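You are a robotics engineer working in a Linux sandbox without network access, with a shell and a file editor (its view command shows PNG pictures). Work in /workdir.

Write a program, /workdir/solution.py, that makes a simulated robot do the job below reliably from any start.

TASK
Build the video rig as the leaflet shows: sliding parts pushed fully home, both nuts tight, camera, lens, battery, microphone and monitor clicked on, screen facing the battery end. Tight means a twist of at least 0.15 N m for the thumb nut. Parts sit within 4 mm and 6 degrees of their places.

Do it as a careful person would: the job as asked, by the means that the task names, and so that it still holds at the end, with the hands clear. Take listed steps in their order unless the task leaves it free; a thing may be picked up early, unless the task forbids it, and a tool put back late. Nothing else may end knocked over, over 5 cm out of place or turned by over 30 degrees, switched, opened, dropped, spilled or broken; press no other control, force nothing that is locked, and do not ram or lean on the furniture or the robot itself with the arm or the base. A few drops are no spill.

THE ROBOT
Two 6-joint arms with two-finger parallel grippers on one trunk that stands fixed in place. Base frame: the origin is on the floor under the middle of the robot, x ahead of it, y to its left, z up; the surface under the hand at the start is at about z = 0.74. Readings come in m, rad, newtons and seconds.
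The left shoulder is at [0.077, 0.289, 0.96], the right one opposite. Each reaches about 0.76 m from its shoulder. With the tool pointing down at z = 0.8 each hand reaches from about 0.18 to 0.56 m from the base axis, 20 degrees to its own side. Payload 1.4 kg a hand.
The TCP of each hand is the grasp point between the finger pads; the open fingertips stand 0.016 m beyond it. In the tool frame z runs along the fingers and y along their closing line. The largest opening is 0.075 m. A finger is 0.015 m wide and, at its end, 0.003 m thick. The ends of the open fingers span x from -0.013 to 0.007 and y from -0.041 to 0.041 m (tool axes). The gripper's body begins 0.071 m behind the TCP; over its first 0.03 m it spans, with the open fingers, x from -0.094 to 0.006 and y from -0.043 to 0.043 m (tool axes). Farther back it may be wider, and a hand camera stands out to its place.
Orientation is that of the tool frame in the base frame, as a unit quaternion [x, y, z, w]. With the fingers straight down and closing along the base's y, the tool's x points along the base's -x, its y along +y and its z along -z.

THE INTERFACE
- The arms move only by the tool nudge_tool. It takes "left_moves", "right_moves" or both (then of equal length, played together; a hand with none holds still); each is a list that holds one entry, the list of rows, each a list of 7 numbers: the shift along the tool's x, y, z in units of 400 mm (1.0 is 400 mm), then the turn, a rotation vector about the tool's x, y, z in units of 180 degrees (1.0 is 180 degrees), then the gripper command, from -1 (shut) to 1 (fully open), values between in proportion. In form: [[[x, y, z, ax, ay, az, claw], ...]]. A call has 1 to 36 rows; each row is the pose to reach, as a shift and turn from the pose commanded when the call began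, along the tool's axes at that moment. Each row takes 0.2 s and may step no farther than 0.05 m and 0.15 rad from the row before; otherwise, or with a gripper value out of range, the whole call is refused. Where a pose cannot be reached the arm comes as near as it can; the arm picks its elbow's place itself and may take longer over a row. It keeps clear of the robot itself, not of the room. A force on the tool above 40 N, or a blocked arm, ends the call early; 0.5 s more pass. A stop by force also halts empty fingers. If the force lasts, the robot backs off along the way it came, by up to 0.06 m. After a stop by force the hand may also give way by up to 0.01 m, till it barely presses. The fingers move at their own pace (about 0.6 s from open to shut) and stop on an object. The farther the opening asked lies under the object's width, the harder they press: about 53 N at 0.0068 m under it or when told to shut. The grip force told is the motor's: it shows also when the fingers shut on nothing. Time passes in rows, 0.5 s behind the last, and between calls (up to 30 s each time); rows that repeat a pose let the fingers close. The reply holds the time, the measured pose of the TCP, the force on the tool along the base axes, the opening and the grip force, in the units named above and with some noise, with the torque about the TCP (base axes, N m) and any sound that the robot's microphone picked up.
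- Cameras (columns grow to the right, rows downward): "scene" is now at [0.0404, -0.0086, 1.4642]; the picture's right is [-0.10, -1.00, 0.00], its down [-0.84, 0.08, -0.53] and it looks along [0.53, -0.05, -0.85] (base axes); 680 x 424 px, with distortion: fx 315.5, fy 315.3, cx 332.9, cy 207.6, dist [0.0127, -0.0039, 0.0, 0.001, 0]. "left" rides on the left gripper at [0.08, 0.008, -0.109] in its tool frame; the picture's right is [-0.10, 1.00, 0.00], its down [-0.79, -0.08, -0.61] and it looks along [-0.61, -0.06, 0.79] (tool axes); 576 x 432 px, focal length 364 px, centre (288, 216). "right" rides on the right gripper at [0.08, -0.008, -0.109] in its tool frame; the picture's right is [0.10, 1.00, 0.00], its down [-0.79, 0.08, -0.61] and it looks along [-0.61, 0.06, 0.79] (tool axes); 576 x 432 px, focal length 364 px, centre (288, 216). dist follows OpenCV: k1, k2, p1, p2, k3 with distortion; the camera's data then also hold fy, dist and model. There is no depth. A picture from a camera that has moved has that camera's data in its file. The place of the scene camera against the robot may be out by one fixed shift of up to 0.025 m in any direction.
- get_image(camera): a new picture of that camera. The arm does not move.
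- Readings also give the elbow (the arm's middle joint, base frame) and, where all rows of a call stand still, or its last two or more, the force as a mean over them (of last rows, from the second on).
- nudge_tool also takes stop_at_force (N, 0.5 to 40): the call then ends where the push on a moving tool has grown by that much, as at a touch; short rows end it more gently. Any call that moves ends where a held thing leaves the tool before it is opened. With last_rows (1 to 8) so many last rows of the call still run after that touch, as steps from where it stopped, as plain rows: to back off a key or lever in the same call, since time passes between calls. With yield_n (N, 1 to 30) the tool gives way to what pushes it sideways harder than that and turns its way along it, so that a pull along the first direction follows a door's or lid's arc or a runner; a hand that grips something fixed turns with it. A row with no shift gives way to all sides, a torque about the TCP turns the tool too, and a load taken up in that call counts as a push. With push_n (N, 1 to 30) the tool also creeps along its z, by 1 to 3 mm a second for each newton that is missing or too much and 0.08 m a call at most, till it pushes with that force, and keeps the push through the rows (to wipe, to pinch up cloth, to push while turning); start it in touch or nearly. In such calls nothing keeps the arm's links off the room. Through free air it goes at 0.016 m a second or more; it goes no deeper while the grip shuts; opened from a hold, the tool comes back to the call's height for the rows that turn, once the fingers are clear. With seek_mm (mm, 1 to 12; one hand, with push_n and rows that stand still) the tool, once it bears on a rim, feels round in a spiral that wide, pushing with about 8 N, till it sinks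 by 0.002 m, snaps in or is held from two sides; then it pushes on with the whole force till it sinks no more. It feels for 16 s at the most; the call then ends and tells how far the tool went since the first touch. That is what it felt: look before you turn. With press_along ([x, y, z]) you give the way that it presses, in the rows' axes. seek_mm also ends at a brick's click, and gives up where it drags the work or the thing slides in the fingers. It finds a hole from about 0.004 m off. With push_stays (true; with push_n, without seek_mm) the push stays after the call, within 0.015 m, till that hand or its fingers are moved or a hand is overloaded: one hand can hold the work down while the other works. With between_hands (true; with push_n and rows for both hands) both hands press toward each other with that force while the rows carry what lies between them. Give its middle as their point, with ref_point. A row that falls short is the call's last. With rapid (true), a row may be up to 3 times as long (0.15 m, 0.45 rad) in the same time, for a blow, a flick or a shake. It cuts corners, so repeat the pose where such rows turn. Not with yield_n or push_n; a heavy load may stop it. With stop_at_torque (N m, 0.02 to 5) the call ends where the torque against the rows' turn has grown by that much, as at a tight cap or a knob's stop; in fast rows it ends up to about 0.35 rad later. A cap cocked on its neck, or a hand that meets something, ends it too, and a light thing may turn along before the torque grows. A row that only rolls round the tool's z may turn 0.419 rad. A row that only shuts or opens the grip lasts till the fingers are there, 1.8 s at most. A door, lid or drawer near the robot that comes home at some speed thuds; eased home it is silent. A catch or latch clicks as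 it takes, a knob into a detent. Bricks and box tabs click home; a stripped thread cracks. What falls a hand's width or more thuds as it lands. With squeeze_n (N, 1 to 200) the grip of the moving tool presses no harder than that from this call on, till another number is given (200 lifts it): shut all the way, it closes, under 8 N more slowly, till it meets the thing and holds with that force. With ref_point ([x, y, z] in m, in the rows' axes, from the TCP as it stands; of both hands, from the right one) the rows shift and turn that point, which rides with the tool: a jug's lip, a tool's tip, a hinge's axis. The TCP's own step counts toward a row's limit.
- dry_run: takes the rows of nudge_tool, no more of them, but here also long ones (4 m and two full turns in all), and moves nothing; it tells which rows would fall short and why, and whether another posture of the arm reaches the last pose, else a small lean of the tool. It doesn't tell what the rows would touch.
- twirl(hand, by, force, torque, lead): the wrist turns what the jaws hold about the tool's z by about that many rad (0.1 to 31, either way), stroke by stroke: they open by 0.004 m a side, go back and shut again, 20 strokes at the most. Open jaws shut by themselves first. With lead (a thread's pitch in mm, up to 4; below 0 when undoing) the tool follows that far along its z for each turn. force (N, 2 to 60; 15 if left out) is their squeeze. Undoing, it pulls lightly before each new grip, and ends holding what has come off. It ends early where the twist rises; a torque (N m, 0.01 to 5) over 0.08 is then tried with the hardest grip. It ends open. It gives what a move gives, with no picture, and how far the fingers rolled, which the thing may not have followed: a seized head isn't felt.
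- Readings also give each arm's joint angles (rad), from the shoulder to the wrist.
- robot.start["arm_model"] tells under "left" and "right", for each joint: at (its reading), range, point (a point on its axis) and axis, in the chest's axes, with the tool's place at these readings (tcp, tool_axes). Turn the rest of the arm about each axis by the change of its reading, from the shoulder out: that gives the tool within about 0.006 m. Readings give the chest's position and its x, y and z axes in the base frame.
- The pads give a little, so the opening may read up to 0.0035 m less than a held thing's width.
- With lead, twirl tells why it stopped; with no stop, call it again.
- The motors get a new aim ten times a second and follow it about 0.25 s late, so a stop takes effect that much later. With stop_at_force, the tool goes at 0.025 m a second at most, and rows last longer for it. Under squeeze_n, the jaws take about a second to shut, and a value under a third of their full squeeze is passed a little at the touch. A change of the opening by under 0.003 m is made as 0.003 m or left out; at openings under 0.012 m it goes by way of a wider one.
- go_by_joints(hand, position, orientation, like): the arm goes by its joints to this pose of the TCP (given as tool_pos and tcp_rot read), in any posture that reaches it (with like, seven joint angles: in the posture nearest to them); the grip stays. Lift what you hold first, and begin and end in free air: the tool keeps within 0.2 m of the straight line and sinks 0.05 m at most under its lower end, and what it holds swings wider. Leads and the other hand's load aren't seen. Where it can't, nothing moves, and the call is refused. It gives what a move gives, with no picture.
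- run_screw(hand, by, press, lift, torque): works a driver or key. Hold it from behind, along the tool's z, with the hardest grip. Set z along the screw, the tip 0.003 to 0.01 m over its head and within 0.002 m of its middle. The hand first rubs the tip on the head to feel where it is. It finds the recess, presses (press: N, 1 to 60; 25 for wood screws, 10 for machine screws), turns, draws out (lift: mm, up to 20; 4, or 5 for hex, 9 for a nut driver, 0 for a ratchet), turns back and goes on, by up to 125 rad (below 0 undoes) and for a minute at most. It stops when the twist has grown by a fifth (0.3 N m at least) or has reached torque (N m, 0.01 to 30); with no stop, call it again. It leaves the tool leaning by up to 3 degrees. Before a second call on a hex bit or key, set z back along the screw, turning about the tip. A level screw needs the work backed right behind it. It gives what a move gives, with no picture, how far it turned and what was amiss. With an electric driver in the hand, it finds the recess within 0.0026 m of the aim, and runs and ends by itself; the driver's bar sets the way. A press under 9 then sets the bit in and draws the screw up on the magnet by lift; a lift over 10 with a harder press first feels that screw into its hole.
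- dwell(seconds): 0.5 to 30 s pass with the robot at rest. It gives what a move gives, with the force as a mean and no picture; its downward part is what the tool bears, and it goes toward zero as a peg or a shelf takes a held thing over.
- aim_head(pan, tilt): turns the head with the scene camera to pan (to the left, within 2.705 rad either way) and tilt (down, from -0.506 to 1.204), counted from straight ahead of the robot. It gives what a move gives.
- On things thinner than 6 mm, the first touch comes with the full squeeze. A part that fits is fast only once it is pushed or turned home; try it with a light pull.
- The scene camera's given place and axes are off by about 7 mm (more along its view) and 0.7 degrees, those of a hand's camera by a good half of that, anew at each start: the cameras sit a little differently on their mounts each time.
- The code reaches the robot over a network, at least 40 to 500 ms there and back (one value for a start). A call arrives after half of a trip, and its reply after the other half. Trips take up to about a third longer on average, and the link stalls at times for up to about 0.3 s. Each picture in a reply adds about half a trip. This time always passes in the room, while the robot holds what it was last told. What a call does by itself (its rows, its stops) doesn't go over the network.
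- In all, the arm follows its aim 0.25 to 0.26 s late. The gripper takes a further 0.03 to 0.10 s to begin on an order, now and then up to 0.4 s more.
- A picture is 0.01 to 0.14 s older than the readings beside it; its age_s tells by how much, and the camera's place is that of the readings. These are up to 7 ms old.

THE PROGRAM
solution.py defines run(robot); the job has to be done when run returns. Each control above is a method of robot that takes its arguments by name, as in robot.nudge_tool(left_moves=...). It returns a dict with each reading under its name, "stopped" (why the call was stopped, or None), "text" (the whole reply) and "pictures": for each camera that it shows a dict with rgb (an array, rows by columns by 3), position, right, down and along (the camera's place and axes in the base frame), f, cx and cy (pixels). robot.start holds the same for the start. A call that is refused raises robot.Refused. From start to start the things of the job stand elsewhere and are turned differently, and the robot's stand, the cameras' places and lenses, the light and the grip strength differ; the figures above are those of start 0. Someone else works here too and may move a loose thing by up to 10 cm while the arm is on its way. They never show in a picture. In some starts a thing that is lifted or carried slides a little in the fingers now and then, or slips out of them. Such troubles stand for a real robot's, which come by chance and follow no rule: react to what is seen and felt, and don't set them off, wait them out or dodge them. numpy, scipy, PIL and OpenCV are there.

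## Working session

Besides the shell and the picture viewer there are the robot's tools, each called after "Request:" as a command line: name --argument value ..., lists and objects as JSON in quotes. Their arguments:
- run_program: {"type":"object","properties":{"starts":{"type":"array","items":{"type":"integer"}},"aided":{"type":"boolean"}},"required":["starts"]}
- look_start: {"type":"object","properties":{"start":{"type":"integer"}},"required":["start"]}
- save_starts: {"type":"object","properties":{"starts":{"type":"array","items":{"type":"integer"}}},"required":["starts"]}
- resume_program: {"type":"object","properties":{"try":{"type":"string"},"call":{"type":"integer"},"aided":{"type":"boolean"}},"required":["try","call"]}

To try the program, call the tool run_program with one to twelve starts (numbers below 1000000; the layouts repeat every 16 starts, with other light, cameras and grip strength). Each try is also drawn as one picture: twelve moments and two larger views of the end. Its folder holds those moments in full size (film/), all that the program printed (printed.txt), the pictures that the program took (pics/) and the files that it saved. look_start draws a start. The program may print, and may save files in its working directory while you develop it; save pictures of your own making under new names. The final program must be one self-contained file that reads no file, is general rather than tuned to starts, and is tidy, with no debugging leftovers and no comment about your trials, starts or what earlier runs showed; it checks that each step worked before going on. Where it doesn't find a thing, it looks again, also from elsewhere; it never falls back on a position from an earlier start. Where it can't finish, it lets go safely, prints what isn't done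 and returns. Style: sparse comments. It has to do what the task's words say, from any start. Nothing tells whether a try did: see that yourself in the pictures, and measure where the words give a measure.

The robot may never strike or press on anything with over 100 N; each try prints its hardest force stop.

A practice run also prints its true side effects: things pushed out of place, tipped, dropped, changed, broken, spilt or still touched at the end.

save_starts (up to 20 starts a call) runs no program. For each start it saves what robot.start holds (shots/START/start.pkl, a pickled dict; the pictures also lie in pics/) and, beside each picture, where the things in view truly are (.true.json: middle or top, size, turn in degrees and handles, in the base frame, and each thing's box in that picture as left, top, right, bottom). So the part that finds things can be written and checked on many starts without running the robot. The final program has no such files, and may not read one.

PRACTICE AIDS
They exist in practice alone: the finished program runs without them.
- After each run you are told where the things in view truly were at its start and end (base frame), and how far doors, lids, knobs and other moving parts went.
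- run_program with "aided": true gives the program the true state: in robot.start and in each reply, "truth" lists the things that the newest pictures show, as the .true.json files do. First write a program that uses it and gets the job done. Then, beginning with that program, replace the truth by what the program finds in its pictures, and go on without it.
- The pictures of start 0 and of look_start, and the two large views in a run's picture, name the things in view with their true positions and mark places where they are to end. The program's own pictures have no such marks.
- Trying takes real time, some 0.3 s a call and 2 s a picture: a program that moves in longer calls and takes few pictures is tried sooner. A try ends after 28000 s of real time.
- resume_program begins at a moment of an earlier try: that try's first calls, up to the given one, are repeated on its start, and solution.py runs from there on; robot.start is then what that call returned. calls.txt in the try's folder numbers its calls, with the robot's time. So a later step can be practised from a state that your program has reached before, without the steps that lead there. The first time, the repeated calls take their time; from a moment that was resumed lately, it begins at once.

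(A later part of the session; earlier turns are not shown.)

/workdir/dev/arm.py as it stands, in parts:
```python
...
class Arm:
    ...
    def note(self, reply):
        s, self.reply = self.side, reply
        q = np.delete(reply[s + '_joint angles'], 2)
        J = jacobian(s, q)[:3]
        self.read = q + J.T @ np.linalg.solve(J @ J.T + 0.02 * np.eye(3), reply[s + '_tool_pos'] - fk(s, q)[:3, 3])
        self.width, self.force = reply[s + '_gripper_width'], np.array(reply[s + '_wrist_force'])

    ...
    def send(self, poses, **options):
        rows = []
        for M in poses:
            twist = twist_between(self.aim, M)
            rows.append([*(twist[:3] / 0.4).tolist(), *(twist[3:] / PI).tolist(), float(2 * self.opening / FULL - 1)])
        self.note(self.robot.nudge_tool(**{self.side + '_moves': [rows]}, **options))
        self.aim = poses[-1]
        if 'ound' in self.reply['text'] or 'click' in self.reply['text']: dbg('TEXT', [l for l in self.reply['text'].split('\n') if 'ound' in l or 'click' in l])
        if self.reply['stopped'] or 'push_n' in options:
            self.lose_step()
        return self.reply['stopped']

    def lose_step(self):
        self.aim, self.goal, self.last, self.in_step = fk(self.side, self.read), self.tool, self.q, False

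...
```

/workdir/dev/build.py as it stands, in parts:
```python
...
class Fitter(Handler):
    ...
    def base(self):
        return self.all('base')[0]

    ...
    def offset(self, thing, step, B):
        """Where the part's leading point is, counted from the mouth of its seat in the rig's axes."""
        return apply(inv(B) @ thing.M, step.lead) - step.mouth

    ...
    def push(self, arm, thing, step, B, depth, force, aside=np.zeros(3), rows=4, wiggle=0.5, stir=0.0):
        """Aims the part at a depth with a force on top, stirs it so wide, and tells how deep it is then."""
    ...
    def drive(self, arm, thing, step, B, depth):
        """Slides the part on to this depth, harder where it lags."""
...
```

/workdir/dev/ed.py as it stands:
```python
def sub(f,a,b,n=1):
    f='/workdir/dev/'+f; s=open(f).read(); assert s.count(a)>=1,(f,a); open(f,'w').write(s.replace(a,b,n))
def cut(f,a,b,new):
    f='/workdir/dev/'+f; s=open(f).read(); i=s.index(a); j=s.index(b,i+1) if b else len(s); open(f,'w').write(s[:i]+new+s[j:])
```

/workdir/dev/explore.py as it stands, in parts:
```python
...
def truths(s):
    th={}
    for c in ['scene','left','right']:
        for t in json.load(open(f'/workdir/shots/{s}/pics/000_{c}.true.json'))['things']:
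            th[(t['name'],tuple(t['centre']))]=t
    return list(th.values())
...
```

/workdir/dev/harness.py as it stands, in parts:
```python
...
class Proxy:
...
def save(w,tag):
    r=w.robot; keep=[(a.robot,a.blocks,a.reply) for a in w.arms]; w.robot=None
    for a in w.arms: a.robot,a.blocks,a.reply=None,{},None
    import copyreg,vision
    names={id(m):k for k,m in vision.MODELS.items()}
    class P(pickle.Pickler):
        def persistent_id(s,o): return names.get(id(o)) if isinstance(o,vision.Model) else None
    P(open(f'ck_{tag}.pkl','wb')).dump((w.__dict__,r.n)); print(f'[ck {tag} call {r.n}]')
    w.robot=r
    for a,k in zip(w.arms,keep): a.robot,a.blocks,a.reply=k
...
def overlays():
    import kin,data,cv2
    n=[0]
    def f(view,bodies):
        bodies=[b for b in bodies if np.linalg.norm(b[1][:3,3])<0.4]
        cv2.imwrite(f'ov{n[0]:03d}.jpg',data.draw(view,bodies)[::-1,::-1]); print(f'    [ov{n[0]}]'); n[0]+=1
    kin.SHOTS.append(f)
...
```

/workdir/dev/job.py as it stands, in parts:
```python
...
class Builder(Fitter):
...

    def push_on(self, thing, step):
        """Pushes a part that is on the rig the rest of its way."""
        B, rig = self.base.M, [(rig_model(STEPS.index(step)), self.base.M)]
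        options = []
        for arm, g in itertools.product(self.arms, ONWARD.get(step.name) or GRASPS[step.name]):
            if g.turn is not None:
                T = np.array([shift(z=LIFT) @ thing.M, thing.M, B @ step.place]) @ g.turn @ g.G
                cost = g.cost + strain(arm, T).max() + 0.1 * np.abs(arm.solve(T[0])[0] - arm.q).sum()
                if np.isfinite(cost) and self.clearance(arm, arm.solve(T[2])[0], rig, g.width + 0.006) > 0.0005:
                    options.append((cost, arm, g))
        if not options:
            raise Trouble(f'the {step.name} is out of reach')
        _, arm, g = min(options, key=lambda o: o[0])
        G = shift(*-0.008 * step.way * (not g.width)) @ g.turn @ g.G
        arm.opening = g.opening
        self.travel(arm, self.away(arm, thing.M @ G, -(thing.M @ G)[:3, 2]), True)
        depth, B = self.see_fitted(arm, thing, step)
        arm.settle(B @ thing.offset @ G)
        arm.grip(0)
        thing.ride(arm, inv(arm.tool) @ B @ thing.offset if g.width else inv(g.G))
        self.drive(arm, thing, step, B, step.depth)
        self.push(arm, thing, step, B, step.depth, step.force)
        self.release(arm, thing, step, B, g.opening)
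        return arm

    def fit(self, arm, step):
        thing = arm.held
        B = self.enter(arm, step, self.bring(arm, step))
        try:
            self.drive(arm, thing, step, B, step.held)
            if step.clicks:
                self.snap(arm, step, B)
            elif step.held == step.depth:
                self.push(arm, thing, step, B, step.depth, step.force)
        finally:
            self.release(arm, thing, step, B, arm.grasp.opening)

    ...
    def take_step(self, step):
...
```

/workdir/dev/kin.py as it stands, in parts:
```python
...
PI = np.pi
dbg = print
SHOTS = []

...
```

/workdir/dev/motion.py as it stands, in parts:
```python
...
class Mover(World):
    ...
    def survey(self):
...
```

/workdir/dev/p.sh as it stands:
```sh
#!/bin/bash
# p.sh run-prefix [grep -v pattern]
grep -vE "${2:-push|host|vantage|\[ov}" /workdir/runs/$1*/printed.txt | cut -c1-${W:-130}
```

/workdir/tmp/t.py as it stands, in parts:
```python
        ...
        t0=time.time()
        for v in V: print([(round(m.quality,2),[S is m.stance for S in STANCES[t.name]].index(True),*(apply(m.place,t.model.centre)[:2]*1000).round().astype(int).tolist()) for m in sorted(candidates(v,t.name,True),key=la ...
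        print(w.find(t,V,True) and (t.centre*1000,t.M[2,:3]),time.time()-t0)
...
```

View /workdir/tmp/m.png

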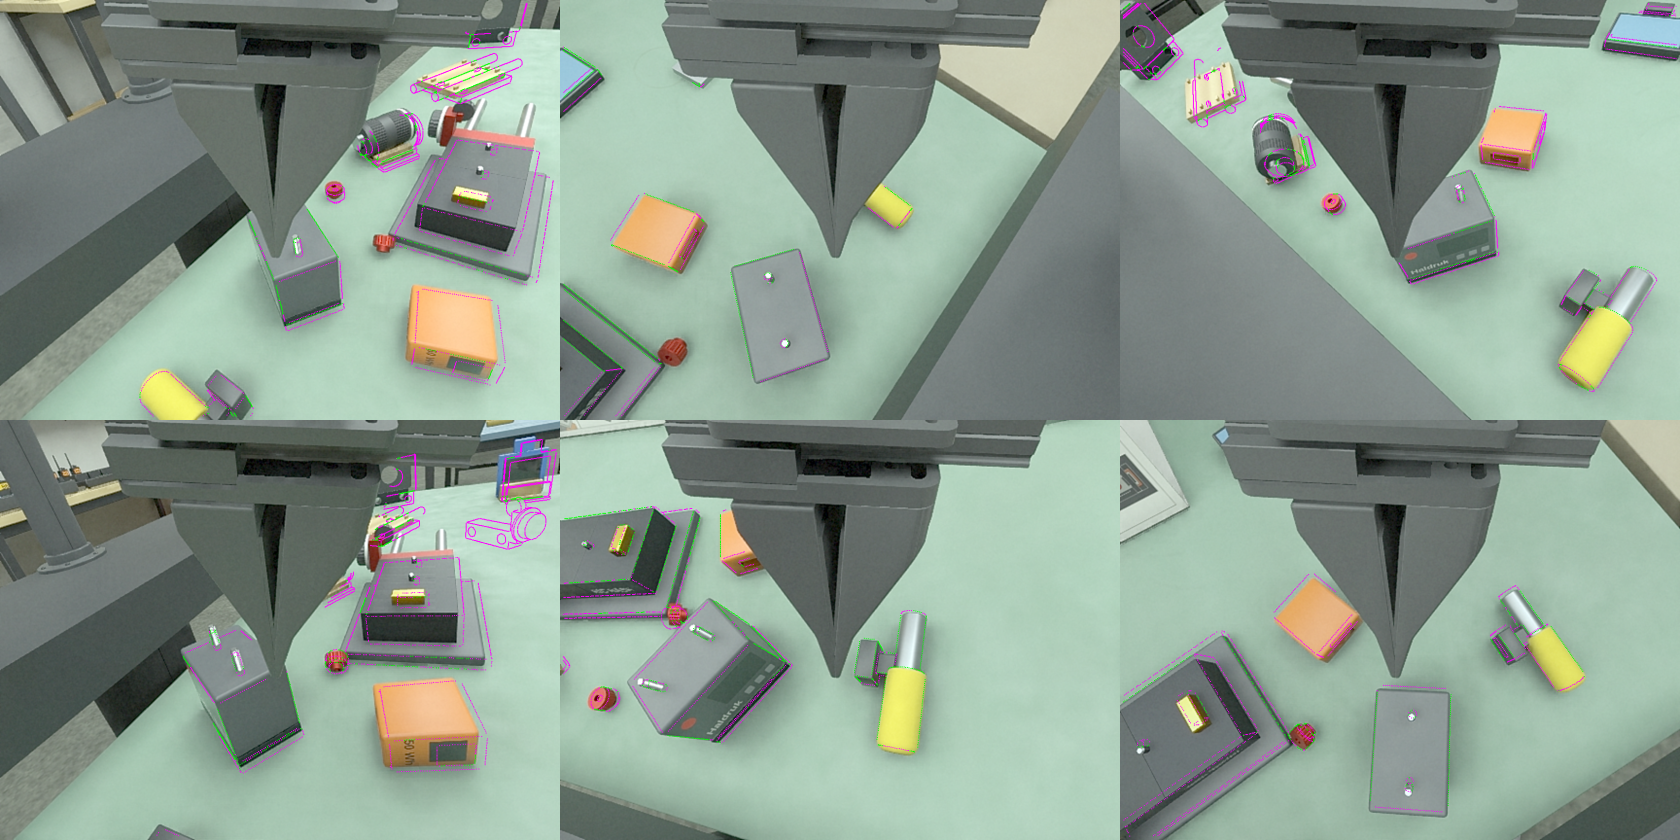

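```bash
cd /workdir/dev; python - <<'E'
from ed import *
sub('kin.py','dbg = print\n','LOG = []\n\n\ndef dbg(*a):\n    print(*a, file=LOG[0] if LOG else None, flush=True)\n\n\n')
sub('job.py','''    def push_on(self''','''    def screw(self, arm, step, B):
        thing = arm.held
        self.push(arm, thing, step, B, 0.002, 1)
        for _ in range(4):
            arm.note(self.robot.twirl(hand=arm.side, by=31, force=15, torque=0.3, lead=1.0))
            arm.lose_step()
            dbg('  twirl', self.offset(thing, step, B) * 1000, arm.width, arm.q, arm.reply['stopped'], [l for l in arm.reply['text'].split('\\n') if not l.startswith(('left_', 'right_', 'chest', 'head'))], [k for k in arm.reply if not k.startswith(('left_', 'right_'))])
            if arm.reply['stopped']:
                break

    def push_on(self''')
sub('job.py','''            self.drive(arm, thing, step, B, step.held)
            if''','''            if step.name == 'nut':
                return self.screw(arm, step, B)
            self.drive(arm, thing, step, B, step.held)
            if''')
sub('arm.py',"""        if 'ound' in self.reply['text'] or 'click' in self.reply['text']: dbg('TEXT', [l for l in self.reply['text'].split('\\n') if 'ound' in l or 'click' in l])
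""","""        [dbg('TEXT', l[:200]) for l in self.reply['text'].split('\\n') if l and not l.startswith(('left_', 'right_', 'chest', 'head', 'clock'))]
""")
E
cat >> harness.py <<'E'
def begin(cls,robot):
    import kin,cv2; cv2.setNumThreads(1); kin.LOG.append(open('log.txt','w')); overlays()
    return cls(Proxy(robot)),int(os.getcwd().split('start')[-1])
E
sed -i "s/print(f'    \[ov{n\[0\]}\]')/kin.dbg(f'    [ov{n[0]}]')/; s/print(f'\[ck {tag} call {r.n}\]')/sys.modules['kin'].dbg(f'[ck {tag} call {r.n}]')/" harness.py
sed -i 's/printed.txt/log.txt/' p.sh
cat plantest.py; python - <<'E'
import sys; sys.path.insert(0,'/workdir/dev')
from explore import truths
for s in range(16):
    T=truths(s); print(s,*[(t['name'].split()[-1][:4],t['centre'][:2],round(t['yaw']),round(t['tilt'])) for t in T if t['name'] in('rig base','box camera')])
E
```

```text
import sys; sys.path.insert(0,'/workdir/dev')
from plan import *
from data import NAMES,true_pose,truths
import pickle,time
class Fake:
    def __init__(s,start): s.start=start
def truth_world(s,cls=Planner):
    w=cls(Fake(pickle.load(open(f'/workdir/shots/{s}/start.pkl','rb'))))
    for t in truths(s):
        if t['name'] in NAMES:
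            n,M=true_pose(t); th=Thing(n); w.things.append(th)
            w.lay(th,M)
    w.table=ConvexHull(np.array(corners((0.2,0.72),(-0.47,0.68),(0,)))[:,:2]).equations
    w.leaflet=on_table(*{0:(.75,.15),1:(.61,.03),2:(.67,.12),3:(.67,.18),4:(.61,.19),5:(.69,.06),6:(.62,.06),7:(.72,.01),8:(.64,-.06),9:(.68,-.05),10:(.74,0),11:(.55,-.07),12:(.66,0),13:(.67,-.06),14:(.62,-.07),15:(.56,0)}[s],0)
    for f in w.all('filter'):
        if not w.all('filter rest'): w.things.append(Thing('filter rest')); w.lay(w.things[-1],f.M@shift(z=-0.0044))
    return w
if __name__=='__main__':
  print({n:len(usable(n,'left')) for n in GRASPS})
  for s in map(int,sys.argv[1:]):
    w=truth_world(s); B=on_table(0.36,-0.03,-PI/2); out=[]; t0=time.time()
    w.things=[t for t in w.things if t.name!='base']; keep=outline(lanes(B)); w.site=B
    for step in STEPS:
        c=w.all(step.name)
        if not c: continue
        c.sort(key=lambda t:w.plan(t,step,keep)[0]); r=w.plan(c[0],step,keep)
        out.append(step.name[:3]+':'+('FAIL' if r.arm is None else ''.join(a.side[0] for p,a,g,M in w.path[::2])+('*' if r.grasp.skewed else '')+('' if r.thing is c[0] else '['+r.thing.name+']')+f'/{r[0]:.1f}'))
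        w.things.remove(c[0])
    print(s,round(time.time()-t0),' '.join(out),flush=True)
0 ('base', [0.541, 0.092], -150, 0) ('came', [0.356, -0.018], 102, 90)
1 ('base', [0.358, -0.113], 98, 0) ('came', [0.349, -0.407], 2, 90)
2 ('base', [0.49, 0.093], -130, 0) ('came', [0.402, -0.247], -26, 90)
3 ('base', [0.435, 0.081], 74, 0) ('came', [0.283, -0.02], 174, 90)
4 ('base', [0.379, 0.08], -85, 0) ('came', [0.292, -0.359], -19, 90)
5 ('base', [0.452, -0.047], -98, 0) ('came', [0.332, -0.302], 97, 90)
6 ('base', [0.377, 0.14], 98, 0) ('came', [0.404, -0.166], 154, 90)
7 ('base', [0.388, -0.017], 18, 0) ('came', [0.38, -0.215], 171, 90)
8 ('base', [0.452, 0.09], 0, 0) ('came', [0.567, -0.247], 165, 90)
9 ('base', [0.409, -0.037], -111, 0) ('came', [0.274, -0.262], 60, 90)
10 ('base', [0.377, -0.079], 19, 0) ('came', [0.5, -0.244], 96, 90)
11 ('base', [0.3, -0.111], 76, 0) ('came', [0.25, -0.27], -90, 0)
12 ('base', [0.492, -0.105], -45, 0) ('came', [0.357, -0.334], 99, 90)
13 ('base', [0.43, 0.081], 23, 0) ('came', [0.273, -0.41], 175, 90)
14 ('base', [0.387, 0.085], -89, 0) ('came', [0.308, -0.418], 48, 90)
15 ('base', [0.445, 0.122], 162, 0) ('came', [0.217, -0.305], 95, 90)
```

```bash
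cat > /workdir/solution.py <<'E'
import sys; sys.path.insert(0,'/workdir/dev')
from harness import *
from job import *
def run(robot):
    w,s=begin(Builder,robot)
    want={14:'camera lens battery',6:'camera lens battery',1:'camera plate nut',9:'camera plate nut',10:'camera plate mic monitor',7:'camera plate mic monitor',5:'rod matte filter'}[s].split()
    STEPS[:]=[k for k in STEPS if k.name in want]
    w.survey(); w.site=w.base.M; w.done=[]; save(w,'survey')
    t=time.time()
    for step in STEPS:
        try: w.take_step(step)
        except Trouble as e:
            print('FAILED',step.name,e)
            if step.name in('camera','plate','rod'): return
        dbg('DONE',step.name,w.robot.n,round(time.time()-t)); save(w,step.name)
E
```

```text
(no output)
```

Request:
run_program --starts '[14,6,1,9,10,7,5]' --aided true

```text
start 14: the program ran to its end; ended at 622 s after 319 calls; force stops 0; side effects: none; picture: runs/031_start14/film.png
truly, at the start (base frame, m): rig base middle [0.387, 0.085, 0.769], turned -89.0 degrees; support rod middle [0.213, 0.307, 0.759], turned 173.0 degrees; support rod middle [0.263, 0.301, 0.759], turned 173.0 degrees; focus unit middle [0.464, 0.247, 0.774], turned 106.0 degrees; matte box middle [0.533, 0.127, 0.794], turned -159.0 degrees; filter frame middle [0.418, 0.384, 0.795], turned -77.0 degrees; top plate middle [0.536, -0.036, 0.749], turned -82.0 degrees; box camera middle [0.308, -0.418, 0.769], turned 48.0 degrees; camera lens middle [0.194, 0.047, 0.77], turned -179.0 degrees; rig battery middle [0.285, -0.065, 0.756], turned -161.0 degrees; thumb nut middle [0.203, -0.278, 0.748], turned -25.0 degrees; thumb nut middle [0.245, -0.186, 0.748], turned -15.0 degrees; camera microphone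 middle [0.416, -0.194, 0.755], turned 39.0 degrees; camera monitor middle [0.283, -0.265, 0.752], turned 2.0 degrees; lens rest middle [0.196, 0.051, 0.746], turned -89.0 degrees; rod rest middle [0.238, 0.304, 0.749], turned -97.0 degrees
truly, at the end (base frame, m): rig base middle [0.387, 0.085, 0.769], turned -89.0 degrees; support rod middle [0.213, 0.307, 0.759], turned 173.0 degrees; support rod middle [0.263, 0.301, 0.759], turned 173.0 degrees; focus unit middle [0.464, 0.247, 0.774], turned 106.0 degrees; matte box middle [0.533, 0.127, 0.794], turned -159.0 degrees; filter frame middle [0.418, 0.384, 0.795], turned -77.0 degrees; top plate middle [0.536, -0.036, 0.749], turned -82.0 degrees; box camera middle [0.387, 0.118, 0.831], turned -89.0 degrees; camera lens middle [0.194, 0.047, 0.77], turned -179.0 degrees; rig battery middle [0.285, -0.065, 0.756], turned -161.0 degrees; thumb nut middle [0.203, -0.278, 0.748], turned -25.0 degrees; thumb nut middle [0.245, -0.186, 0.748], turned -15.0 degrees; camera microphone middle [0.416, -0.194, 0.755], turned 39.0 degrees; camera monitor middle [0.283, -0.265, 0.752], turned 2.0 degrees; lens rest middle [0.196, 0.051, 0.746], turned -89.0 degrees; rod rest middle [0.238, 0.304, 0.749], turned -97.0 degrees
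FAILED lens there is no way to take the lens
FAILED battery the battery is not where it was

start 6: the program ran to its end; ended at 1115 s after 540 calls; force stops 4, the hardest at 80 N; side effects: none; picture: runs/031_start6/film.png
truly, at the start (base frame, m): rig base middle [0.377, 0.14, 0.769], turned 98.0 degrees; support rod middle [0.223, 0.465, 0.759], turned 160.0 degrees; support rod middle [0.27, 0.448, 0.759], turned 160.0 degrees; focus unit middle [0.523, 0.233, 0.774], turned 2.0 degrees; matte box middle [0.475, 0.621, 0.794], turned 55.0 degrees; filter frame middle [0.41, 0.38, 0.795], turned -115.0 degrees; top plate middle [0.339, -0.379, 0.749], turned 67.0 degrees; box camera middle [0.404, -0.166, 0.769], turned 154.0 degrees; camera lens middle [0.219, 0.195, 0.77], turned 160.0 degrees; rig battery middle [0.422, -0.024, 0.756], turned -48.0 degrees; thumb nut middle [0.255, -0.031, 0.748], turned 100.0 degrees; camera microphone middle [0.534, -0.282, 0.755], turned 99.0 degrees; camera monitor middle [0.233, -0.281, 0.752], turned 25.0 degrees; lens rest middle [0.222, 0.199, 0.746], turned -109.0 degrees; filter rest middle [0.41, 0.38, 0.755], turned -115.0 degrees; rod rest middle [0.247, 0.457, 0.749], turned -110.0 degrees
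truly, at the end (base frame, m): rig base middle [0.359, 0.164, 0.769], turned 93.0 degrees; support rod middle [0.223, 0.465, 0.759], turned 160.0 degrees; support rod middle [0.27, 0.448, 0.759], turned 160.0 degrees; focus unit middle [0.523, 0.233, 0.774], turned 2.0 degrees; matte box middle [0.475, 0.621, 0.794], turned 55.0 degrees; filter frame middle [0.41, 0.38, 0.795], turned -115.0 degrees; top plate middle [0.339, -0.379, 0.749], turned 67.0 degrees; box camera middle [0.361, 0.131, 0.831], turned 93.0 degrees; camera lens middle [0.366, 0.053, 0.827], turned 3.0 degrees; camera monitor middle [0.233, -0.281, 0.752], turned 25.0 degrees
FAILED lens the left arm stopped in row 6 (left hand): the force on the tool passed its limit at 80 N (the readings are from after the stop); the commanded pose is now the measured one
FAILED battery the left arm stopped in row 3 (left hand): the force on the tool passed its limit at 45 N (the readings are from after the stop) (hand on the robot's body); the commanded pose is now the measured one

start 1: the program ran to its end; ended at 472 s after 198 calls; force stops 0; side effects: none; picture: runs/031_start1/film.png
truly, at the start (base frame, m): rig base middle [0.358, -0.113, 0.769], turned 98.0 degrees; support rod middle [0.189, 0.262, 0.759], turned -179.0 degrees; support rod middle [0.239, 0.262, 0.759], turned -179.0 degrees; focus unit middle [0.394, 0.102, 0.774], turned -24.0 degrees; matte box middle [0.499, 0.137, 0.794], turned -26.0 degrees; filter frame middle [0.399, 0.359, 0.795], turned -96.0 degrees; top plate middle [0.514, -0.177, 0.749], turned -121.0 degrees; box camera middle [0.349, -0.407, 0.769], turned 2.0 degrees; camera lens middle [0.231, 0.055, 0.77], turned 168.0 degrees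; rig battery middle [0.479, -0.363, 0.756], turned 160.0 degrees; thumb nut middle [0.418, 0.273, 0.748], turned 108.0 degrees; thumb nut middle [0.192, -0.419, 0.748], turned 37.0 degrees; camera microphone middle [0.608, -0.469, 0.755], turned -30.0 degrees; camera monitor middle [0.291, -0.282, 0.752], turned 163.0 degrees; filter rest middle [0.399, 0.359, 0.755], turned -96.0 degrees; rod rest middle [0.214, 0.262, 0.749], turned -89.0 degrees
truly, at the end (base frame, m): rig base middle [0.358, -0.113, 0.769], turned 98.0 degrees; support rod middle [0.189, 0.262, 0.759], turned -179.0 degrees; support rod middle [0.239, 0.262, 0.759], turned -179.0 degrees; focus unit middle [0.394, 0.102, 0.774], turned -24.0 degrees; matte box middle [0.499, 0.137, 0.794], turned -26.0 degrees; filter frame middle [0.399, 0.359, 0.795], turned -96.0 degrees; top plate middle [0.362, -0.146, 0.866], turned 98.0 degrees; box camera middle [0.363, -0.145, 0.831], turned 98.0 degrees; camera lens middle [0.231, 0.055, 0.77], turned 168.0 degrees; rig battery middle [0.479, -0.363, 0.756], turned 160.0 degrees; thumb nut middle [0.418, 0.273, 0.748], turned 108.0 degrees; camera microphone middle [0.608, -0.469, 0.755], turned -30.0 degrees; camera monitor middle [0.291, -0.282, 0.752], turned 163.0 degrees; filter rest middle [0.399, 0.359, 0.755], turned -96.0 degrees; rod rest middle [0.214, 0.262, 0.749], turned -89.0 degrees
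FAILED nut the nut is not where it was
FAILED nut the nut is not where it was

start 9: the program ran to its end; ended at 762 s after 302 calls; force stops 0; side effects: none; picture: runs/031_start9/film.png
truly, at the start (base frame, m): rig base middle [0.409, -0.037, 0.769], turned -111.0 degrees; support rod middle [0.309, 0.387, 0.759], turned -160.0 degrees; support rod middle [0.356, 0.404, 0.759], turned -160.0 degrees; focus unit middle [0.492, 0.134, 0.774], turned 129.0 degrees; matte box middle [0.699, 0.367, 0.794], turned -152.0 degrees; filter frame middle [0.453, 0.334, 0.795], turned -80.0 degrees; top plate middle [0.501, -0.251, 0.749], turned 178.0 degrees; box camera middle [0.274, -0.262, 0.769], turned 60.0 degrees; camera lens middle [0.365, 0.131, 0.77], turned 173.0 degrees; rig battery middle [0.516, -0.419, 0.756], turned -120.0 degrees; thumb nut middle [0.358, 0.239, 0.748], turned 160.0 degrees; thumb nut middle [0.586, -0.191, 0.748], turned 83.0 degrees; camera microphone middle [0.578, -0.041, 0.755], turned -100.0 degrees; camera monitor middle [0.408, -0.374, 0.752], turned 21.0 degrees; rod rest middle [0.332, 0.395, 0.749], turned -70.0 degrees; filter rest middle [0.453, 0.334, 0.755], turned -80.0 degrees
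truly, at the end (base frame, m): rig base middle [0.409, -0.037, 0.769], turned -111.0 degrees; support rod middle [0.309, 0.387, 0.759], turned -160.0 degrees; support rod middle [0.356, 0.404, 0.759], turned -160.0 degrees; focus unit middle [0.492, 0.134, 0.774], turned 129.0 degrees; matte box middle [0.699, 0.367, 0.794], turned -152.0 degrees; filter frame middle [0.453, 0.334, 0.795], turned -80.0 degrees; top plate middle [0.421, -0.007, 0.866], turned -111.0 degrees; box camera middle [0.42, -0.007, 0.831], turned -111.0 degrees; camera lens middle [0.365, 0.131, 0.77], turned 173.0 degrees; rig battery middle [0.516, -0.419, 0.756], turned -120.0 degrees; thumb nut middle [0.429, 0.016, 0.88], turned 2.0 degrees; thumb nut middle [0.414, -0.016, 0.876], turned -56.0 degrees; camera microphone middle [0.578, -0.041, 0.755], turned -100.0 degrees; camera monitor middle [0.408, -0.374, 0.752], turned 21.0 degrees; lens rest middle [0.367, 0.135, 0.746], turned -96.0 degrees; rod rest middle [0.332, 0.395, 0.749], turned -70.0 degrees
FAILED nut the nut is not home
FAILED nut the nut is not where it was

start 10: the program ran to its end; ended at 624 s after 267 calls; force stops 0; side effects: none; picture: runs/031_start10/film.png
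truly, at the start (base frame, m): rig base middle [0.377, -0.079, 0.769], turned 19.0 degrees; support rod middle [0.355, 0.291, 0.759], turned -179.0 degrees; support rod middle [0.405, 0.291, 0.759], turned -179.0 degrees; focus unit middle [0.592, 0.191, 0.774], turned -177.0 degrees; matte box middle [0.509, 0.29, 0.794], turned 5.0 degrees; filter frame middle [0.437, 0.467, 0.795], turned -76.0 degrees; top plate middle [0.311, -0.283, 0.749], turned 68.0 degrees; box camera middle [0.5, -0.244, 0.769], turned 96.0 degrees; camera lens middle [0.392, 0.119, 0.77], turned 175.0 degrees; rig battery middle [0.577, -0.388, 0.756], turned 61.0 degrees; thumb nut middle [0.58, 0.069, 0.748], turned 98.0 degrees; thumb nut middle [0.596, 0.016, 0.748], turned 120.0 degrees; camera microphone middle [0.59, -0.157, 0.755], turned -94.0 degrees; camera monitor middle [0.341, -0.475, 0.752], turned 138.0 degrees; rod rest middle [0.38, 0.291, 0.749], turned -89.0 degrees; filter rest middle [0.437, 0.467, 0.755], turned -76.0 degrees
truly, at the end (base frame, m): rig base middle [0.377, -0.079, 0.769], turned 19.0 degrees; support rod middle [0.355, 0.291, 0.759], turned -179.0 degrees; support rod middle [0.405, 0.291, 0.759], turned -179.0 degrees; focus unit middle [0.592, 0.191, 0.774], turned -177.0 degrees; matte box middle [0.509, 0.29, 0.794], turned 5.0 degrees; filter frame middle [0.437, 0.467, 0.795], turned -76.0 degrees; top plate middle [0.346, -0.09, 0.866], turned 20.0 degrees; box camera middle [0.346, -0.089, 0.831], turned 19.0 degrees; rig battery middle [0.577, -0.388, 0.756], turned 61.0 degrees; thumb nut middle [0.58, 0.069, 0.748], turned 98.0 degrees; thumb nut middle [0.596, 0.016, 0.748], turned 120.0 degrees; camera microphone middle [0.273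, -0.116, 0.891], turned 18.0 degrees; camera monitor middle [0.41, -0.067, 0.901], turned 20.0 degrees; filter rest middle [0.437, 0.467, 0.755], turned -76.0 degrees; leaflet middle [0.759, -0.044, 0.873], turned -91.0 degrees; rod rest middle [0.38, 0.291, 0.749], turned -89.0 degrees

start 7: the program crashed; ended at 271 s after 110 calls; force stops 0; side effects: none; picture: runs/031_start7/film.png
truly, at the start (base frame, m): rig base middle [0.388, -0.017, 0.769], turned 18.0 degrees; support rod middle [0.328, 0.334, 0.759], turned -172.0 degrees; support rod middle [0.377, 0.341, 0.759], turned -172.0 degrees; focus unit middle [0.662, 0.322, 0.774], turned -146.0 degrees; matte box middle [0.526, 0.291, 0.794], turned -15.0 degrees; filter frame middle [0.516, 0.465, 0.795], turned -60.0 degrees; top plate middle [0.545, -0.201, 0.749], turned -19.0 degrees; box camera middle [0.38, -0.215, 0.769], turned 171.0 degrees; camera lens middle [0.409, 0.153, 0.77], turned -160.0 degrees; rig battery middle [0.438, -0.337, 0.756], turned -171.0 degrees; thumb nut middle [0.611, -0.091, 0.748], turned 102.0 degrees; thumb nut middle [0.527, 0.147, 0.748], turned -92.0 degrees; camera microphone middle [0.623, 0.027, 0.755], turned 108.0 degrees; camera monitor middle [0.541, -0.417, 0.752], turned -116.0 degrees; rod rest middle [0.353, 0.338, 0.749], turned -82.0 degrees; filter rest middle [0.516, 0.465, 0.755], turned -60.0 degrees
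truly, at the end (base frame, m): rig base middle [0.388, -0.017, 0.769], turned 18.0 degrees; support rod middle [0.328, 0.334, 0.759], turned -172.0 degrees; support rod middle [0.377, 0.341, 0.759], turned -172.0 degrees; focus unit middle [0.662, 0.322, 0.774], turned -146.0 degrees; matte box middle [0.526, 0.291, 0.794], turned -15.0 degrees; filter frame middle [0.516, 0.465, 0.795], turned -60.0 degrees; top plate middle [0.545, -0.201, 0.749], turned -19.0 degrees; box camera middle [0.38, -0.215, 0.769], turned 171.0 degrees; camera lens middle [0.409, 0.153, 0.77], turned -160.0 degrees; rig battery middle [0.438, -0.337, 0.756], turned -171.0 degrees; camera monitor middle [0.541, -0.417, 0.752], turned -116.0 degrees; rod rest middle [0.353, 0.338, 0.749], turned -82.0 degrees; filter rest middle [0.516, 0.465, 0.755], turned -60.0 degrees
Traceback (most recent call last):
  File "solution.py", line 8, in run
    w.survey(); w.site=w.base.M; w.done=[]; save(w,'survey')
    ~~~~~~~~^^
  File "/workdir/dev/motion.py", line 163, in survey
    raise Trouble('not found: ' + ', '.join(t.name for t in self.things if not t.carrier))
arm.Trouble: not found: battery

start 5: the program ran to its end; ended at 972 s after 443 calls; force stops 0; side effects: none; picture: runs/031_start5/film.png
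truly, at the start (base frame, m): rig base middle [0.452, -0.047, 0.769], turned -98.0 degrees; support rod middle [0.33, 0.286, 0.759], turned -175.0 degrees; support rod middle [0.38, 0.29, 0.759], turned -175.0 degrees; focus unit middle [0.614, -0.04, 0.774], turned -49.0 degrees; matte box middle [0.517, 0.169, 0.794], turned 141.0 degrees; filter frame middle [0.427, 0.459, 0.795], turned -101.0 degrees; top plate middle [0.478, -0.315, 0.749], turned 59.0 degrees; box camera middle [0.332, -0.302, 0.769], turned 97.0 degrees; camera lens middle [0.354, 0.11, 0.77], turned 175.0 degrees; rig battery middle [0.398, -0.456, 0.756], turned 158.0 degrees; thumb nut middle [0.608, 0.058, 0.748], turned 12.0 degrees; thumb nut middle [0.321, -0.442, 0.748], turned 114.0 degrees; camera microphone middle [0.638, -0.281, 0.755], turned -120.0 degrees; camera monitor middle [0.553, -0.49, 0.752], turned 40.0 degrees; rod rest middle [0.355, 0.288, 0.749], turned -85.0 degrees; filter rest middle [0.427, 0.459, 0.755], turned -101.0 degrees
truly, at the end (base frame, m): rig base middle [0.452, -0.047, 0.769], turned -98.0 degrees; support rod middle [0.438, 0.07, 0.771], turned -99.0 degrees; support rod middle [0.5, 0.081, 0.77], turned -98.0 degrees; focus unit middle [0.614, -0.04, 0.774], turned -49.0 degrees; matte box middle [0.474, 0.112, 0.811], turned -98.0 degrees; filter frame middle [0.449, 0.461, 0.82], turned -100.0 degrees; top plate middle [0.478, -0.315, 0.749], turned 59.0 degrees; box camera middle [0.332, -0.302, 0.769], turned 97.0 degrees; camera lens middle [0.354, 0.11, 0.77], turned 175.0 degrees; rig battery middle [0.398, -0.456, 0.756], turned 158.0 degrees; thumb nut middle [0.608, 0.058, 0.748], turned 12.0 degrees; thumb nut middle [0.321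, -0.442, 0.748], turned 114.0 degrees; camera microphone middle [0.638, -0.281, 0.755], turned -120.0 degrees; camera monitor middle [0.553, -0.49, 0.752], turned 40.0 degrees; filter rest middle [0.426, 0.455, 0.755], turned -101.0 degrees; rod rest middle [0.353, 0.288, 0.749], turned -85.0 degrees
FAILED filter the filter is nowhere to be seen
```

```bash
cd /workdir; grep -h DONE runs/031*/log.txt | tr '\n' ';'; echo; grep -h TEXT runs/031*/log.txt | sed 's/[0-9]\+/N/g' | sort | uniq -c | cut -c1-200; W=100 dev/p.sh 031_start10 'host|vantage|\[ov|push -5|hold|see ' | sed 's/\] \[.*\] \[/] [/' | awk '/^camera camera.*False/,/DONE monitor/' | grep -vE "push [0-9.]+ (10|18|26) " | head -90
```

```text
DONE camera 92 211;DONE plate 133 331;DONE nut 163 410;DONE nut 198 524;DONE camera 114 298;DONE plate 143 391;DONE mic 197 588;DONE monitor 267 830;DONE camera 191 276;DONE lens 220 326;DONE battery 319 485;DONE rod 81 153;DONE rod 124 288;DONE matte 171 452;DONE filter 443 1411;DONE camera 146 378;DONE lens 343 917;DONE battery 540 1291;DONE camera 116 296;DONE plate 148 404;DONE nut 227 745;DONE nut 302 1125;
      7 TEXT heard: snap
      1 TEXT heard: thud
     62 TEXT left hand out of reach, approached as far as the arm can: row N (row N: joint N at its end (N is at the shoulder); short by N.N m and N.N rad)
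      7 TEXT left hand out of reach, approached as far as the arm can: row N (row N: joint N, N at its end (N is at the shoulder); short by N.N m and N.N rad)
      3 TEXT left hand out of reach, approached as far as the arm can: row N (row N: the arm can't take that pose from this posture; short by N.N m and N.N rad)
      7 TEXT left hand out of reach, approached as far as the arm can: row N (row N: the arm would meet the other arm; short by N.N m and N.N rad)
     53 TEXT left hand out of reach, approached as far as the arm can: row N (row N: the arm would meet the robot's body; short by N.N m and N.N rad)
    834 TEXT left joints allow a turn about the tool's z of: [N.N, -N.N]
     57 TEXT left joints allow a turn about the tool's z of: [N.N, N.N]
     15 TEXT right hand out of reach, approached as far as the arm can: row N (row N: joint N at its end (N is at the shoulder); short by N.N m and N.N rad)
      8 TEXT right hand out of reach, approached as far as the arm can: row N (row N: the arm can't take that pose from this posture; short by N.N m and N.N rad)
      4 TEXT right hand out of reach, approached as far as the arm can: row N (row N: the arm is stretched; short by N.N m and N.N rad)
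      3 TEXT right hand out of reach, approached as far as the arm can: row N (row N: the arm would meet the other arm; short by N.N m and N.N rad)
     38 TEXT right hand out of reach, approached as far as the arm can: row N (row N: the arm would meet the robot's body; short by N.N m and N.N rad)
    638 TEXT right joints allow a turn about the tool's z of: [N.N, -N.N]
     40 TEXT right joints allow a turn about the tool's z of: [N.N, N.N]
      1 TEXT stopped in row N (left hand): the force on the tool passed its limit at N N (the readings are from after the stop) (hand on the robot's body); the commanded pose is now the measured one
      2 TEXT stopped in row N (left hand): the force on the tool passed its limit at N N (the readings are from after the stop); the commanded pose is now the measured one
      1 TEXT stopped in row N (left hand): the held thing left the tool; the commanded pose is now the measured one
      1 TEXT stopped in row N (right hand): the force on the tool passed its limit at N N (the readings are from after the stop); the commanded pose is now the measured one
    135 TEXT stops so far: N, the hardest at N N
      1 TEXT the left forearm leant on something, up to N N
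camera camera right 0.0 False
TEXT right joints allow a turn about the tool's z of: [2.793, -1.396]
TEXT right joints allow a turn about the tool's z of: [3.316, -0.873]
TEXT right joints allow a turn about the tool's z of: [3.316, -0.873]
TEXT right joints allow a turn about the tool's z of: [3.316, -0.873]
TEXT right joints allow a turn about the tool's z of: [3.316, -0.873]
  grip camera 57.8 58.0 [0.4 0.7 0.5]
TEXT right joints allow a turn about the tool's z of: [3.316, -0.873]
  weight 5.3
TEXT right joints allow a turn about the tool's z of: [1.92, -2.269]
  rig 0.76 0.95 456 [-0.2 -0.1  3.2  6.8  4.8  3.5]
TEXT right joints allow a turn about the tool's z of: [1.92, -2.269]
TEXT right joints allow a turn about the tool's z of: [1.92, -2.269]
TEXT right joints allow a turn about the tool's z of: [1.92, -2.269]
TEXT right joints allow a turn about the tool's z of: [1.92, -2.269]
TEXT right joints allow a turn about the tool's z of: [1.92, -2.269]
TEXT right joints allow a turn about the tool's z of: [1.92, -2.269]
  push 5.0 3 [0.5 7.8 0.4] [ 0.6 -0.3  1.2]
TEXT right joints allow a turn about the tool's z of: [1.92, -2.269]
TEXT right joints allow a turn about the tool's z of: [1.92, -2.269]
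TEXT right joints allow a turn about the tool's z of: [1.92, -2.269]
TEXT right joints allow a turn about the tool's z of: [1.92, -2.269]
TEXT right joints allow a turn about the tool's z of: [1.92, -2.269]
TEXT right joints allow a turn about the tool's z of: [1.92, -2.269]
TEXT right joints allow a turn about the tool's z of: [1.92, -2.269]
  push 2.0 2 [-0.8 -0.2 -4.6] [ 3.6  0.7 -3.6]
TEXT right joints allow a turn about the tool's z of: [1.92, -2.269]
  push 5.0 3 [-0.3 -0.7 -7.3] [-0.9 -1.  -3.9]
TEXT right joints allow a turn about the tool's z of: [1.92, -2.269]
  push 7.5 6 [-0.  -0.7 -7.7] [2.3 1.2 0.1]
TEXT right joints allow a turn about the tool's z of: [1.92, -2.269]
TEXT right joints allow a turn about the tool's z of: [1.92, -2.269]
  push 7.5 14 [ 0.  -0.9 -8.3] [2.3 1.2 7.6]
TEXT right joints allow a turn about the tool's z of: [1.92, -2.269]
TEXT right joints allow a turn about the tool's z of: [1.92, -2.269]
  push 7.5 22 [-0.5 -1.8 -9. ] [ 1.1  0.6 14.2]
TEXT right joints allow a turn about the tool's z of: [1.92, -2.269]
TEXT heard: snap
TEXT right joints allow a turn about the tool's z of: [1.92, -2.269]
  push 7.5 30 [ -1.8  -2.  -10.8] [ 2.3  1.5 21. ]
TEXT right joints allow a turn about the tool's z of: [1.92, -2.269]
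  push 7.5 0 [-0.4  0.2 -8.8] [-2.8  0.6 -6.2]
TEXT right joints allow a turn about the tool's z of: [1.92, -2.269]
TEXT right joints allow a turn about the tool's z of: [1.92, -2.269]
TEXT right joints allow a turn about the tool's z of: [1.92, -2.269]
  fitted 0.77 698 0.63 0.89 1.00 depth 7.3 of 7.5 [-0.3 -0.3  0.2 -6.  -2.9  0.9]
DONE camera 114 298
[ck camera call 114]
plate plate right 0.0 False
TEXT right joints allow a turn about the tool's z of: [3.316, -0.873]
TEXT right joints allow a turn about the tool's z of: [3.316, -0.873]
TEXT right joints allow a turn about the tool's z of: [3.316, -0.873]
TEXT right joints allow a turn about the tool's z of: [3.316, -0.873]
TEXT right joints allow a turn about the tool's z of: [3.316, -0.873]
  grip plate 43.2 44.0 [0.2 0.4 1.2]
TEXT right joints allow a turn about the tool's z of: [3.316, -0.873]
  weight 2.3
TEXT right joints allow a turn about the tool's z of: [2.269, -1.92]
  rig 0.69 0.93 700 [-1.5  0.9  2.4  3.   1.1 -2.1]
TEXT right joints allow a turn about the tool's z of: [1.92, -2.269]
TEXT right joints allow a turn about the tool's z of: [1.92, -2.269]
TEXT right joints allow a turn about the tool's z of: [1.92, -2.269]
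TEXT right joints allow a turn about the tool's z of: [1.92, -2.269]
TEXT right joints allow a turn about the tool's z of: [1.92, -2.269]
TEXT right joints allow a turn about the tool's z of: [1.92, -2.269]
  push 5.0 3 [ 0.  -7.7  1.6] [-2.2 -0.2  3.4]
TEXT right joints allow a turn about the tool's z of: [1.92, -2.269]
TEXT right joints allow a turn about the tool's z of: [1.92, -2.269]
TEXT right joints allow a turn about the tool's z of: [1.92, -2.269]
TEXT right joints allow a turn about the tool's z of: [1.92, -2.269]
  push 2.0 2 [-0.8 -0.6 -7.5] [-1.8 -0.9 -2.1]
TEXT right joints allow a turn about the tool's z of: [1.92, -2.269]
  push 5.0 3 [-0.8  0.1 -8.9] [ 3.   0.5 -0.1]
TEXT right joints allow a turn about the tool's z of: [1.92, -2.269]
  push 17.5 2 [ -0.6  -0.2 -18.8] [-0.1  0.1 -0.7]
TEXT right joints allow a turn about the tool's z of: [1.92, -2.269]
TEXT right joints allow a turn about the tool's z of: [1.92, -2.269]
  push 17.5 0 [ -0.7  -0.3 -18.8] [-2.2 -0.2 -1.7]
TEXT right joints allow a turn about the tool's z of: [1.92, -2.269]
TEXT right joints allow a turn about the tool's z of: [1.92, -2.269]
TEXT right joints allow a turn about the tool's z of: [1.92, -2.269]
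  fitted 0.67 478 0.78 0.88 0.78 depth 16.5 of 17.5 [-1.2 -0.2  1.1  3.   9.2 -7. ]
DONE plate 143 391
[ck plate call 143]
mic mic right 2.0 [ 481.5 -463.5  740. ]
TEXT right joints allow a turn about the tool's z of: [0.175, -3.84]
TEXT right joints allow a turn about the tool's z of: [0.349, -3.84]
TEXT right joints allow a turn about the tool's z of: [0.349, -3.84]
TEXT right joints allow a turn about the tool's z of: [0.349, -3.84]
TEXT right joints allow a turn about the tool's z of: [0.349, -3.84]
```

```bash
cd /workdir; sed -i '/joints allow/d; /stops so far/d; s/hand out of reach, approached as far as the arm can: row [0-9]* //; s/ (1 is at the shoulder)//; s/; the commanded pose is now the measured one//; s/np.float64//g' runs/031*/log.txt; cd dev; python - <<'E'
from ed import *
cut('arm.py',"        [dbg('TEXT'","        if self.reply['stopped'] or","""        [dbg('TEXT', l.split('arm can:')[-1].replace('(1 is at the shoulder)', '')[:110]) for l in self.reply['text'].split('\\n') if l and not l.startswith(('left_', 'right_', 'chest', 'head', 'clock', 'stop')) and 'joints allow' not in l]
""")
E
cd ..; grep -A1 -h "snap" runs/031*/log.txt | grep push | cut -c1-40 | tr '\n' ';'; echo; grep -h -B1 "weight" runs/031*/log.txt | grep -v "^--" | awk '/grip/{n=$2;w=$3} /weight/{a[n]=a[n]" "$2} END{for(k in a)print k,a[k]}'; grep -h "fitted" runs/031_start{10,14,1,5}/log.txt | cut -c1-60;  W=330 dev/p.sh 031_start9 'host|vantage|push -5' | awk '/DONE plate/,/DONE nut/' | head -40
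```

```text
  push 7.5 22 [  0.6   2.3 -10.6] [11.4 ;  push 7.5 26 [ -0.1  -1.4 -10.1] [-7.7 ;  push 8.8 22 [  0.2  -2.4 -10.1] [-8.4 ;  push 7.5 26 [  1.2  -2.4 -11.6] [-11.5;  push 7.5 26 [ -0.6   2.6 -10.9] [12.5 ;  push 10.0 22 [20.5 14.9  3. ] [ 52.1 -;  push 7.5 22 [ -3.1  -0.3 -12.4] [-0.8 ;
camera  5.1 5.6 3.7 5.8 5.3 3.8 4.1 6.5 4.5 5.8 6.5 6.8 5.8 4.8 5.6
rod  1.9 1.7
nut  0.1 0.7
plate  2.7 2.3 3.1
lens  -10.7 2.4
mic  1.8 1.8
matte  2.4
filter  1.3 0.4
monitor  1.8 1.8 2.9
  fitted 0.77 698 0.63 0.89 1.00 depth 7.3 of 7.5 [-0.3 -0.3
  fitted 0.67 478 0.78 0.88 0.78 depth 16.5 of 17.5 [-1.2 -0
  fitted 0.65 637 0.70 0.93 1.00 depth 8.9 of 8.8 [ -0.3  -0
  fitted 0.57 700 0.83 0.93 1.00 depth 9.5 of 8.8 [-0.   0.8
  fitted 0.74 554 0.59 0.97 1.00 depth 7.1 of 7.5 [-0.1  0. 
  fitted 0.86 523 0.77 0.97 1.00 depth 7.0 of 7.5 [-0.3 -0.1
  fitted 0.80 359 0.88 0.99 0.67 depth 16.6 of 17.5 [-0.1  0
  fitted 0.51 164 0.62 1.00 0.25 depth 41.5 of 65.0 [-0.2  0
  fitted 0.62 297 0.51 0.85 0.53 depth 65.0 of 65.0 [ 0.   0
  fitted 0.71 408 0.68 0.85 0.60 depth 45.2 of 65.0 [ 0.   0
  fitted 0.73 494 0.66 0.91 0.55 depth 65.0 of 65.0 [ 0.   0
  fitted 0.64 585 0.73 0.98 0.94 depth 74.2 of 62.0 [ 12.3  
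DONE plate 148 404
[ck plate call 148]
nut nut left 0.0 False
  see nut 0.46 1.00 [-0.6 -0.8 -1.4  1.  -3.   0.5] []
    [ov13]
  grip nut 20.2 22.0 [-0.1 -0.4  0.6]
  weight 0.1
  hold nut 0.58/0.85 0.58/0.86 0.60/0.86 50 [ 1.1  0.2 -0.4 -1.   0.9 -0. ]
  hold nut 0.46/0.85 0.51/0.86 0.50/0.86 51 [ 1.2  0.4 -0.4  0.2 -1.  -0.1]
    [ov14]
  rig 0.67 0.94 700 [-3.2  1.9  1.7 -4.1  3.8  3.3]
    [ov15]
    [ov16]
  hold nut 0.46/0.86 0.51/0.89 0.50/0.89 50 [ 0.9  0.2 -0.2  0.4  1.  -0.1]
    [ov17]
    [ov18]
  push 5.0 3 [ 0.8  6.1 -1.3] [ 2.2 -3.7 -0.9] [-1.1 -2.9  4.3]
  push 2.0 2 [-0.6  0.3 -3.3] [3.4 7.4 4.5] [-0.3 -3.4  1. ]
  push 5.0 3 [-1.2  0.3 -3.5] [ 3.8  7.2 -0.1] [-1.8 -5.5  0.4]
  push 2.0 1 [-0.6 -0.  -3. ] [3.7 7.4 0.3] [-1.4 -5.3 -3. ]
  twirl [ 1.9 -4.6 -9.8] 0.0207 [0.6 1.1 0.5 1.5 1.6 0.1] the arm has no room for the strokes ['clock: 480.5', 'fingers rolled: 1.1', 'strokes: 4', 'stopped: the arm has no room for the strokes'] ['stopped', 'text', 'clock', 'chest position', 'chest axes', 'fingers rolled', 'strokes', 'truth', 'pictures']
  push 8.8 0 [ 5.6  0.9 -8.5] [  6.2  -9.  -20.7] [ 1.5  3.  -0.2]
  fitted 0.60 591 0.54 0.80 1.00 depth 4.8 of 8.8 [-0.3 -0.1  4.  -0.  -3.6  0. ]
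    [ov19]
TROUBLE the nut is not home
  fitted 0.60 577 0.58 0.82 1.00 depth 4.9 of 8.8 [-0.3 -0.1 -0.1 -0.3 -2.7  0. ]
    [ov20]
  push 8.8 2 [ 0.3  0.5 -5.5] [ 3.9 -0.8 -3.2] [2.2 7.5 6.5]
  push 8.8 4 [ 0.9 -0.3 -6.3] [ 1.6 -0.3 -1.9] [-0.4 -5.9  2.8]
  push 8.8 4 [-0.7  0.6 -6. ] [ 2.7 -0.6  1.8] [1.7 7.1 6.3]
  push 6.0 0 [ 0.4  0.2 -5. ] [ 3.  -2.6  1.8] [1.  3.1 2. ]
  fitted 0.66 548 0.59 0.79 1.00 depth 5.3 of 8.8 [-0.3 -0.1  0.7  0.1 -2.6  0. ]
    [ov21]
TROUBLE the nut is not home
  fitted 0.59 554 0.56 0.80 1.00 depth 5.0 of 8.8 [-0.3 -0.2  0.2  1.  -2.5  0. ]
    [ov22]
  push 8.8 2 [-0.1  0.2 -5.7] [ 4.1 -0.7 -2.5] [0.9 3.6 1.5]
  push 8.8 4 [-0.9  0.3 -6.2] [ 4.4 -0.9 -3.9] [1.5 6.2 5.6]
  push 8.8 4 [ 0.1  0.3 -6.3] [ 5.4 -1.  -3.1] [0.7 5.3 4.9]
  push 6.3 0 [ 0.2  0.6 -3.3] [ 3.1 -5.8  1.9] [0.4 6.6 2.1]
```

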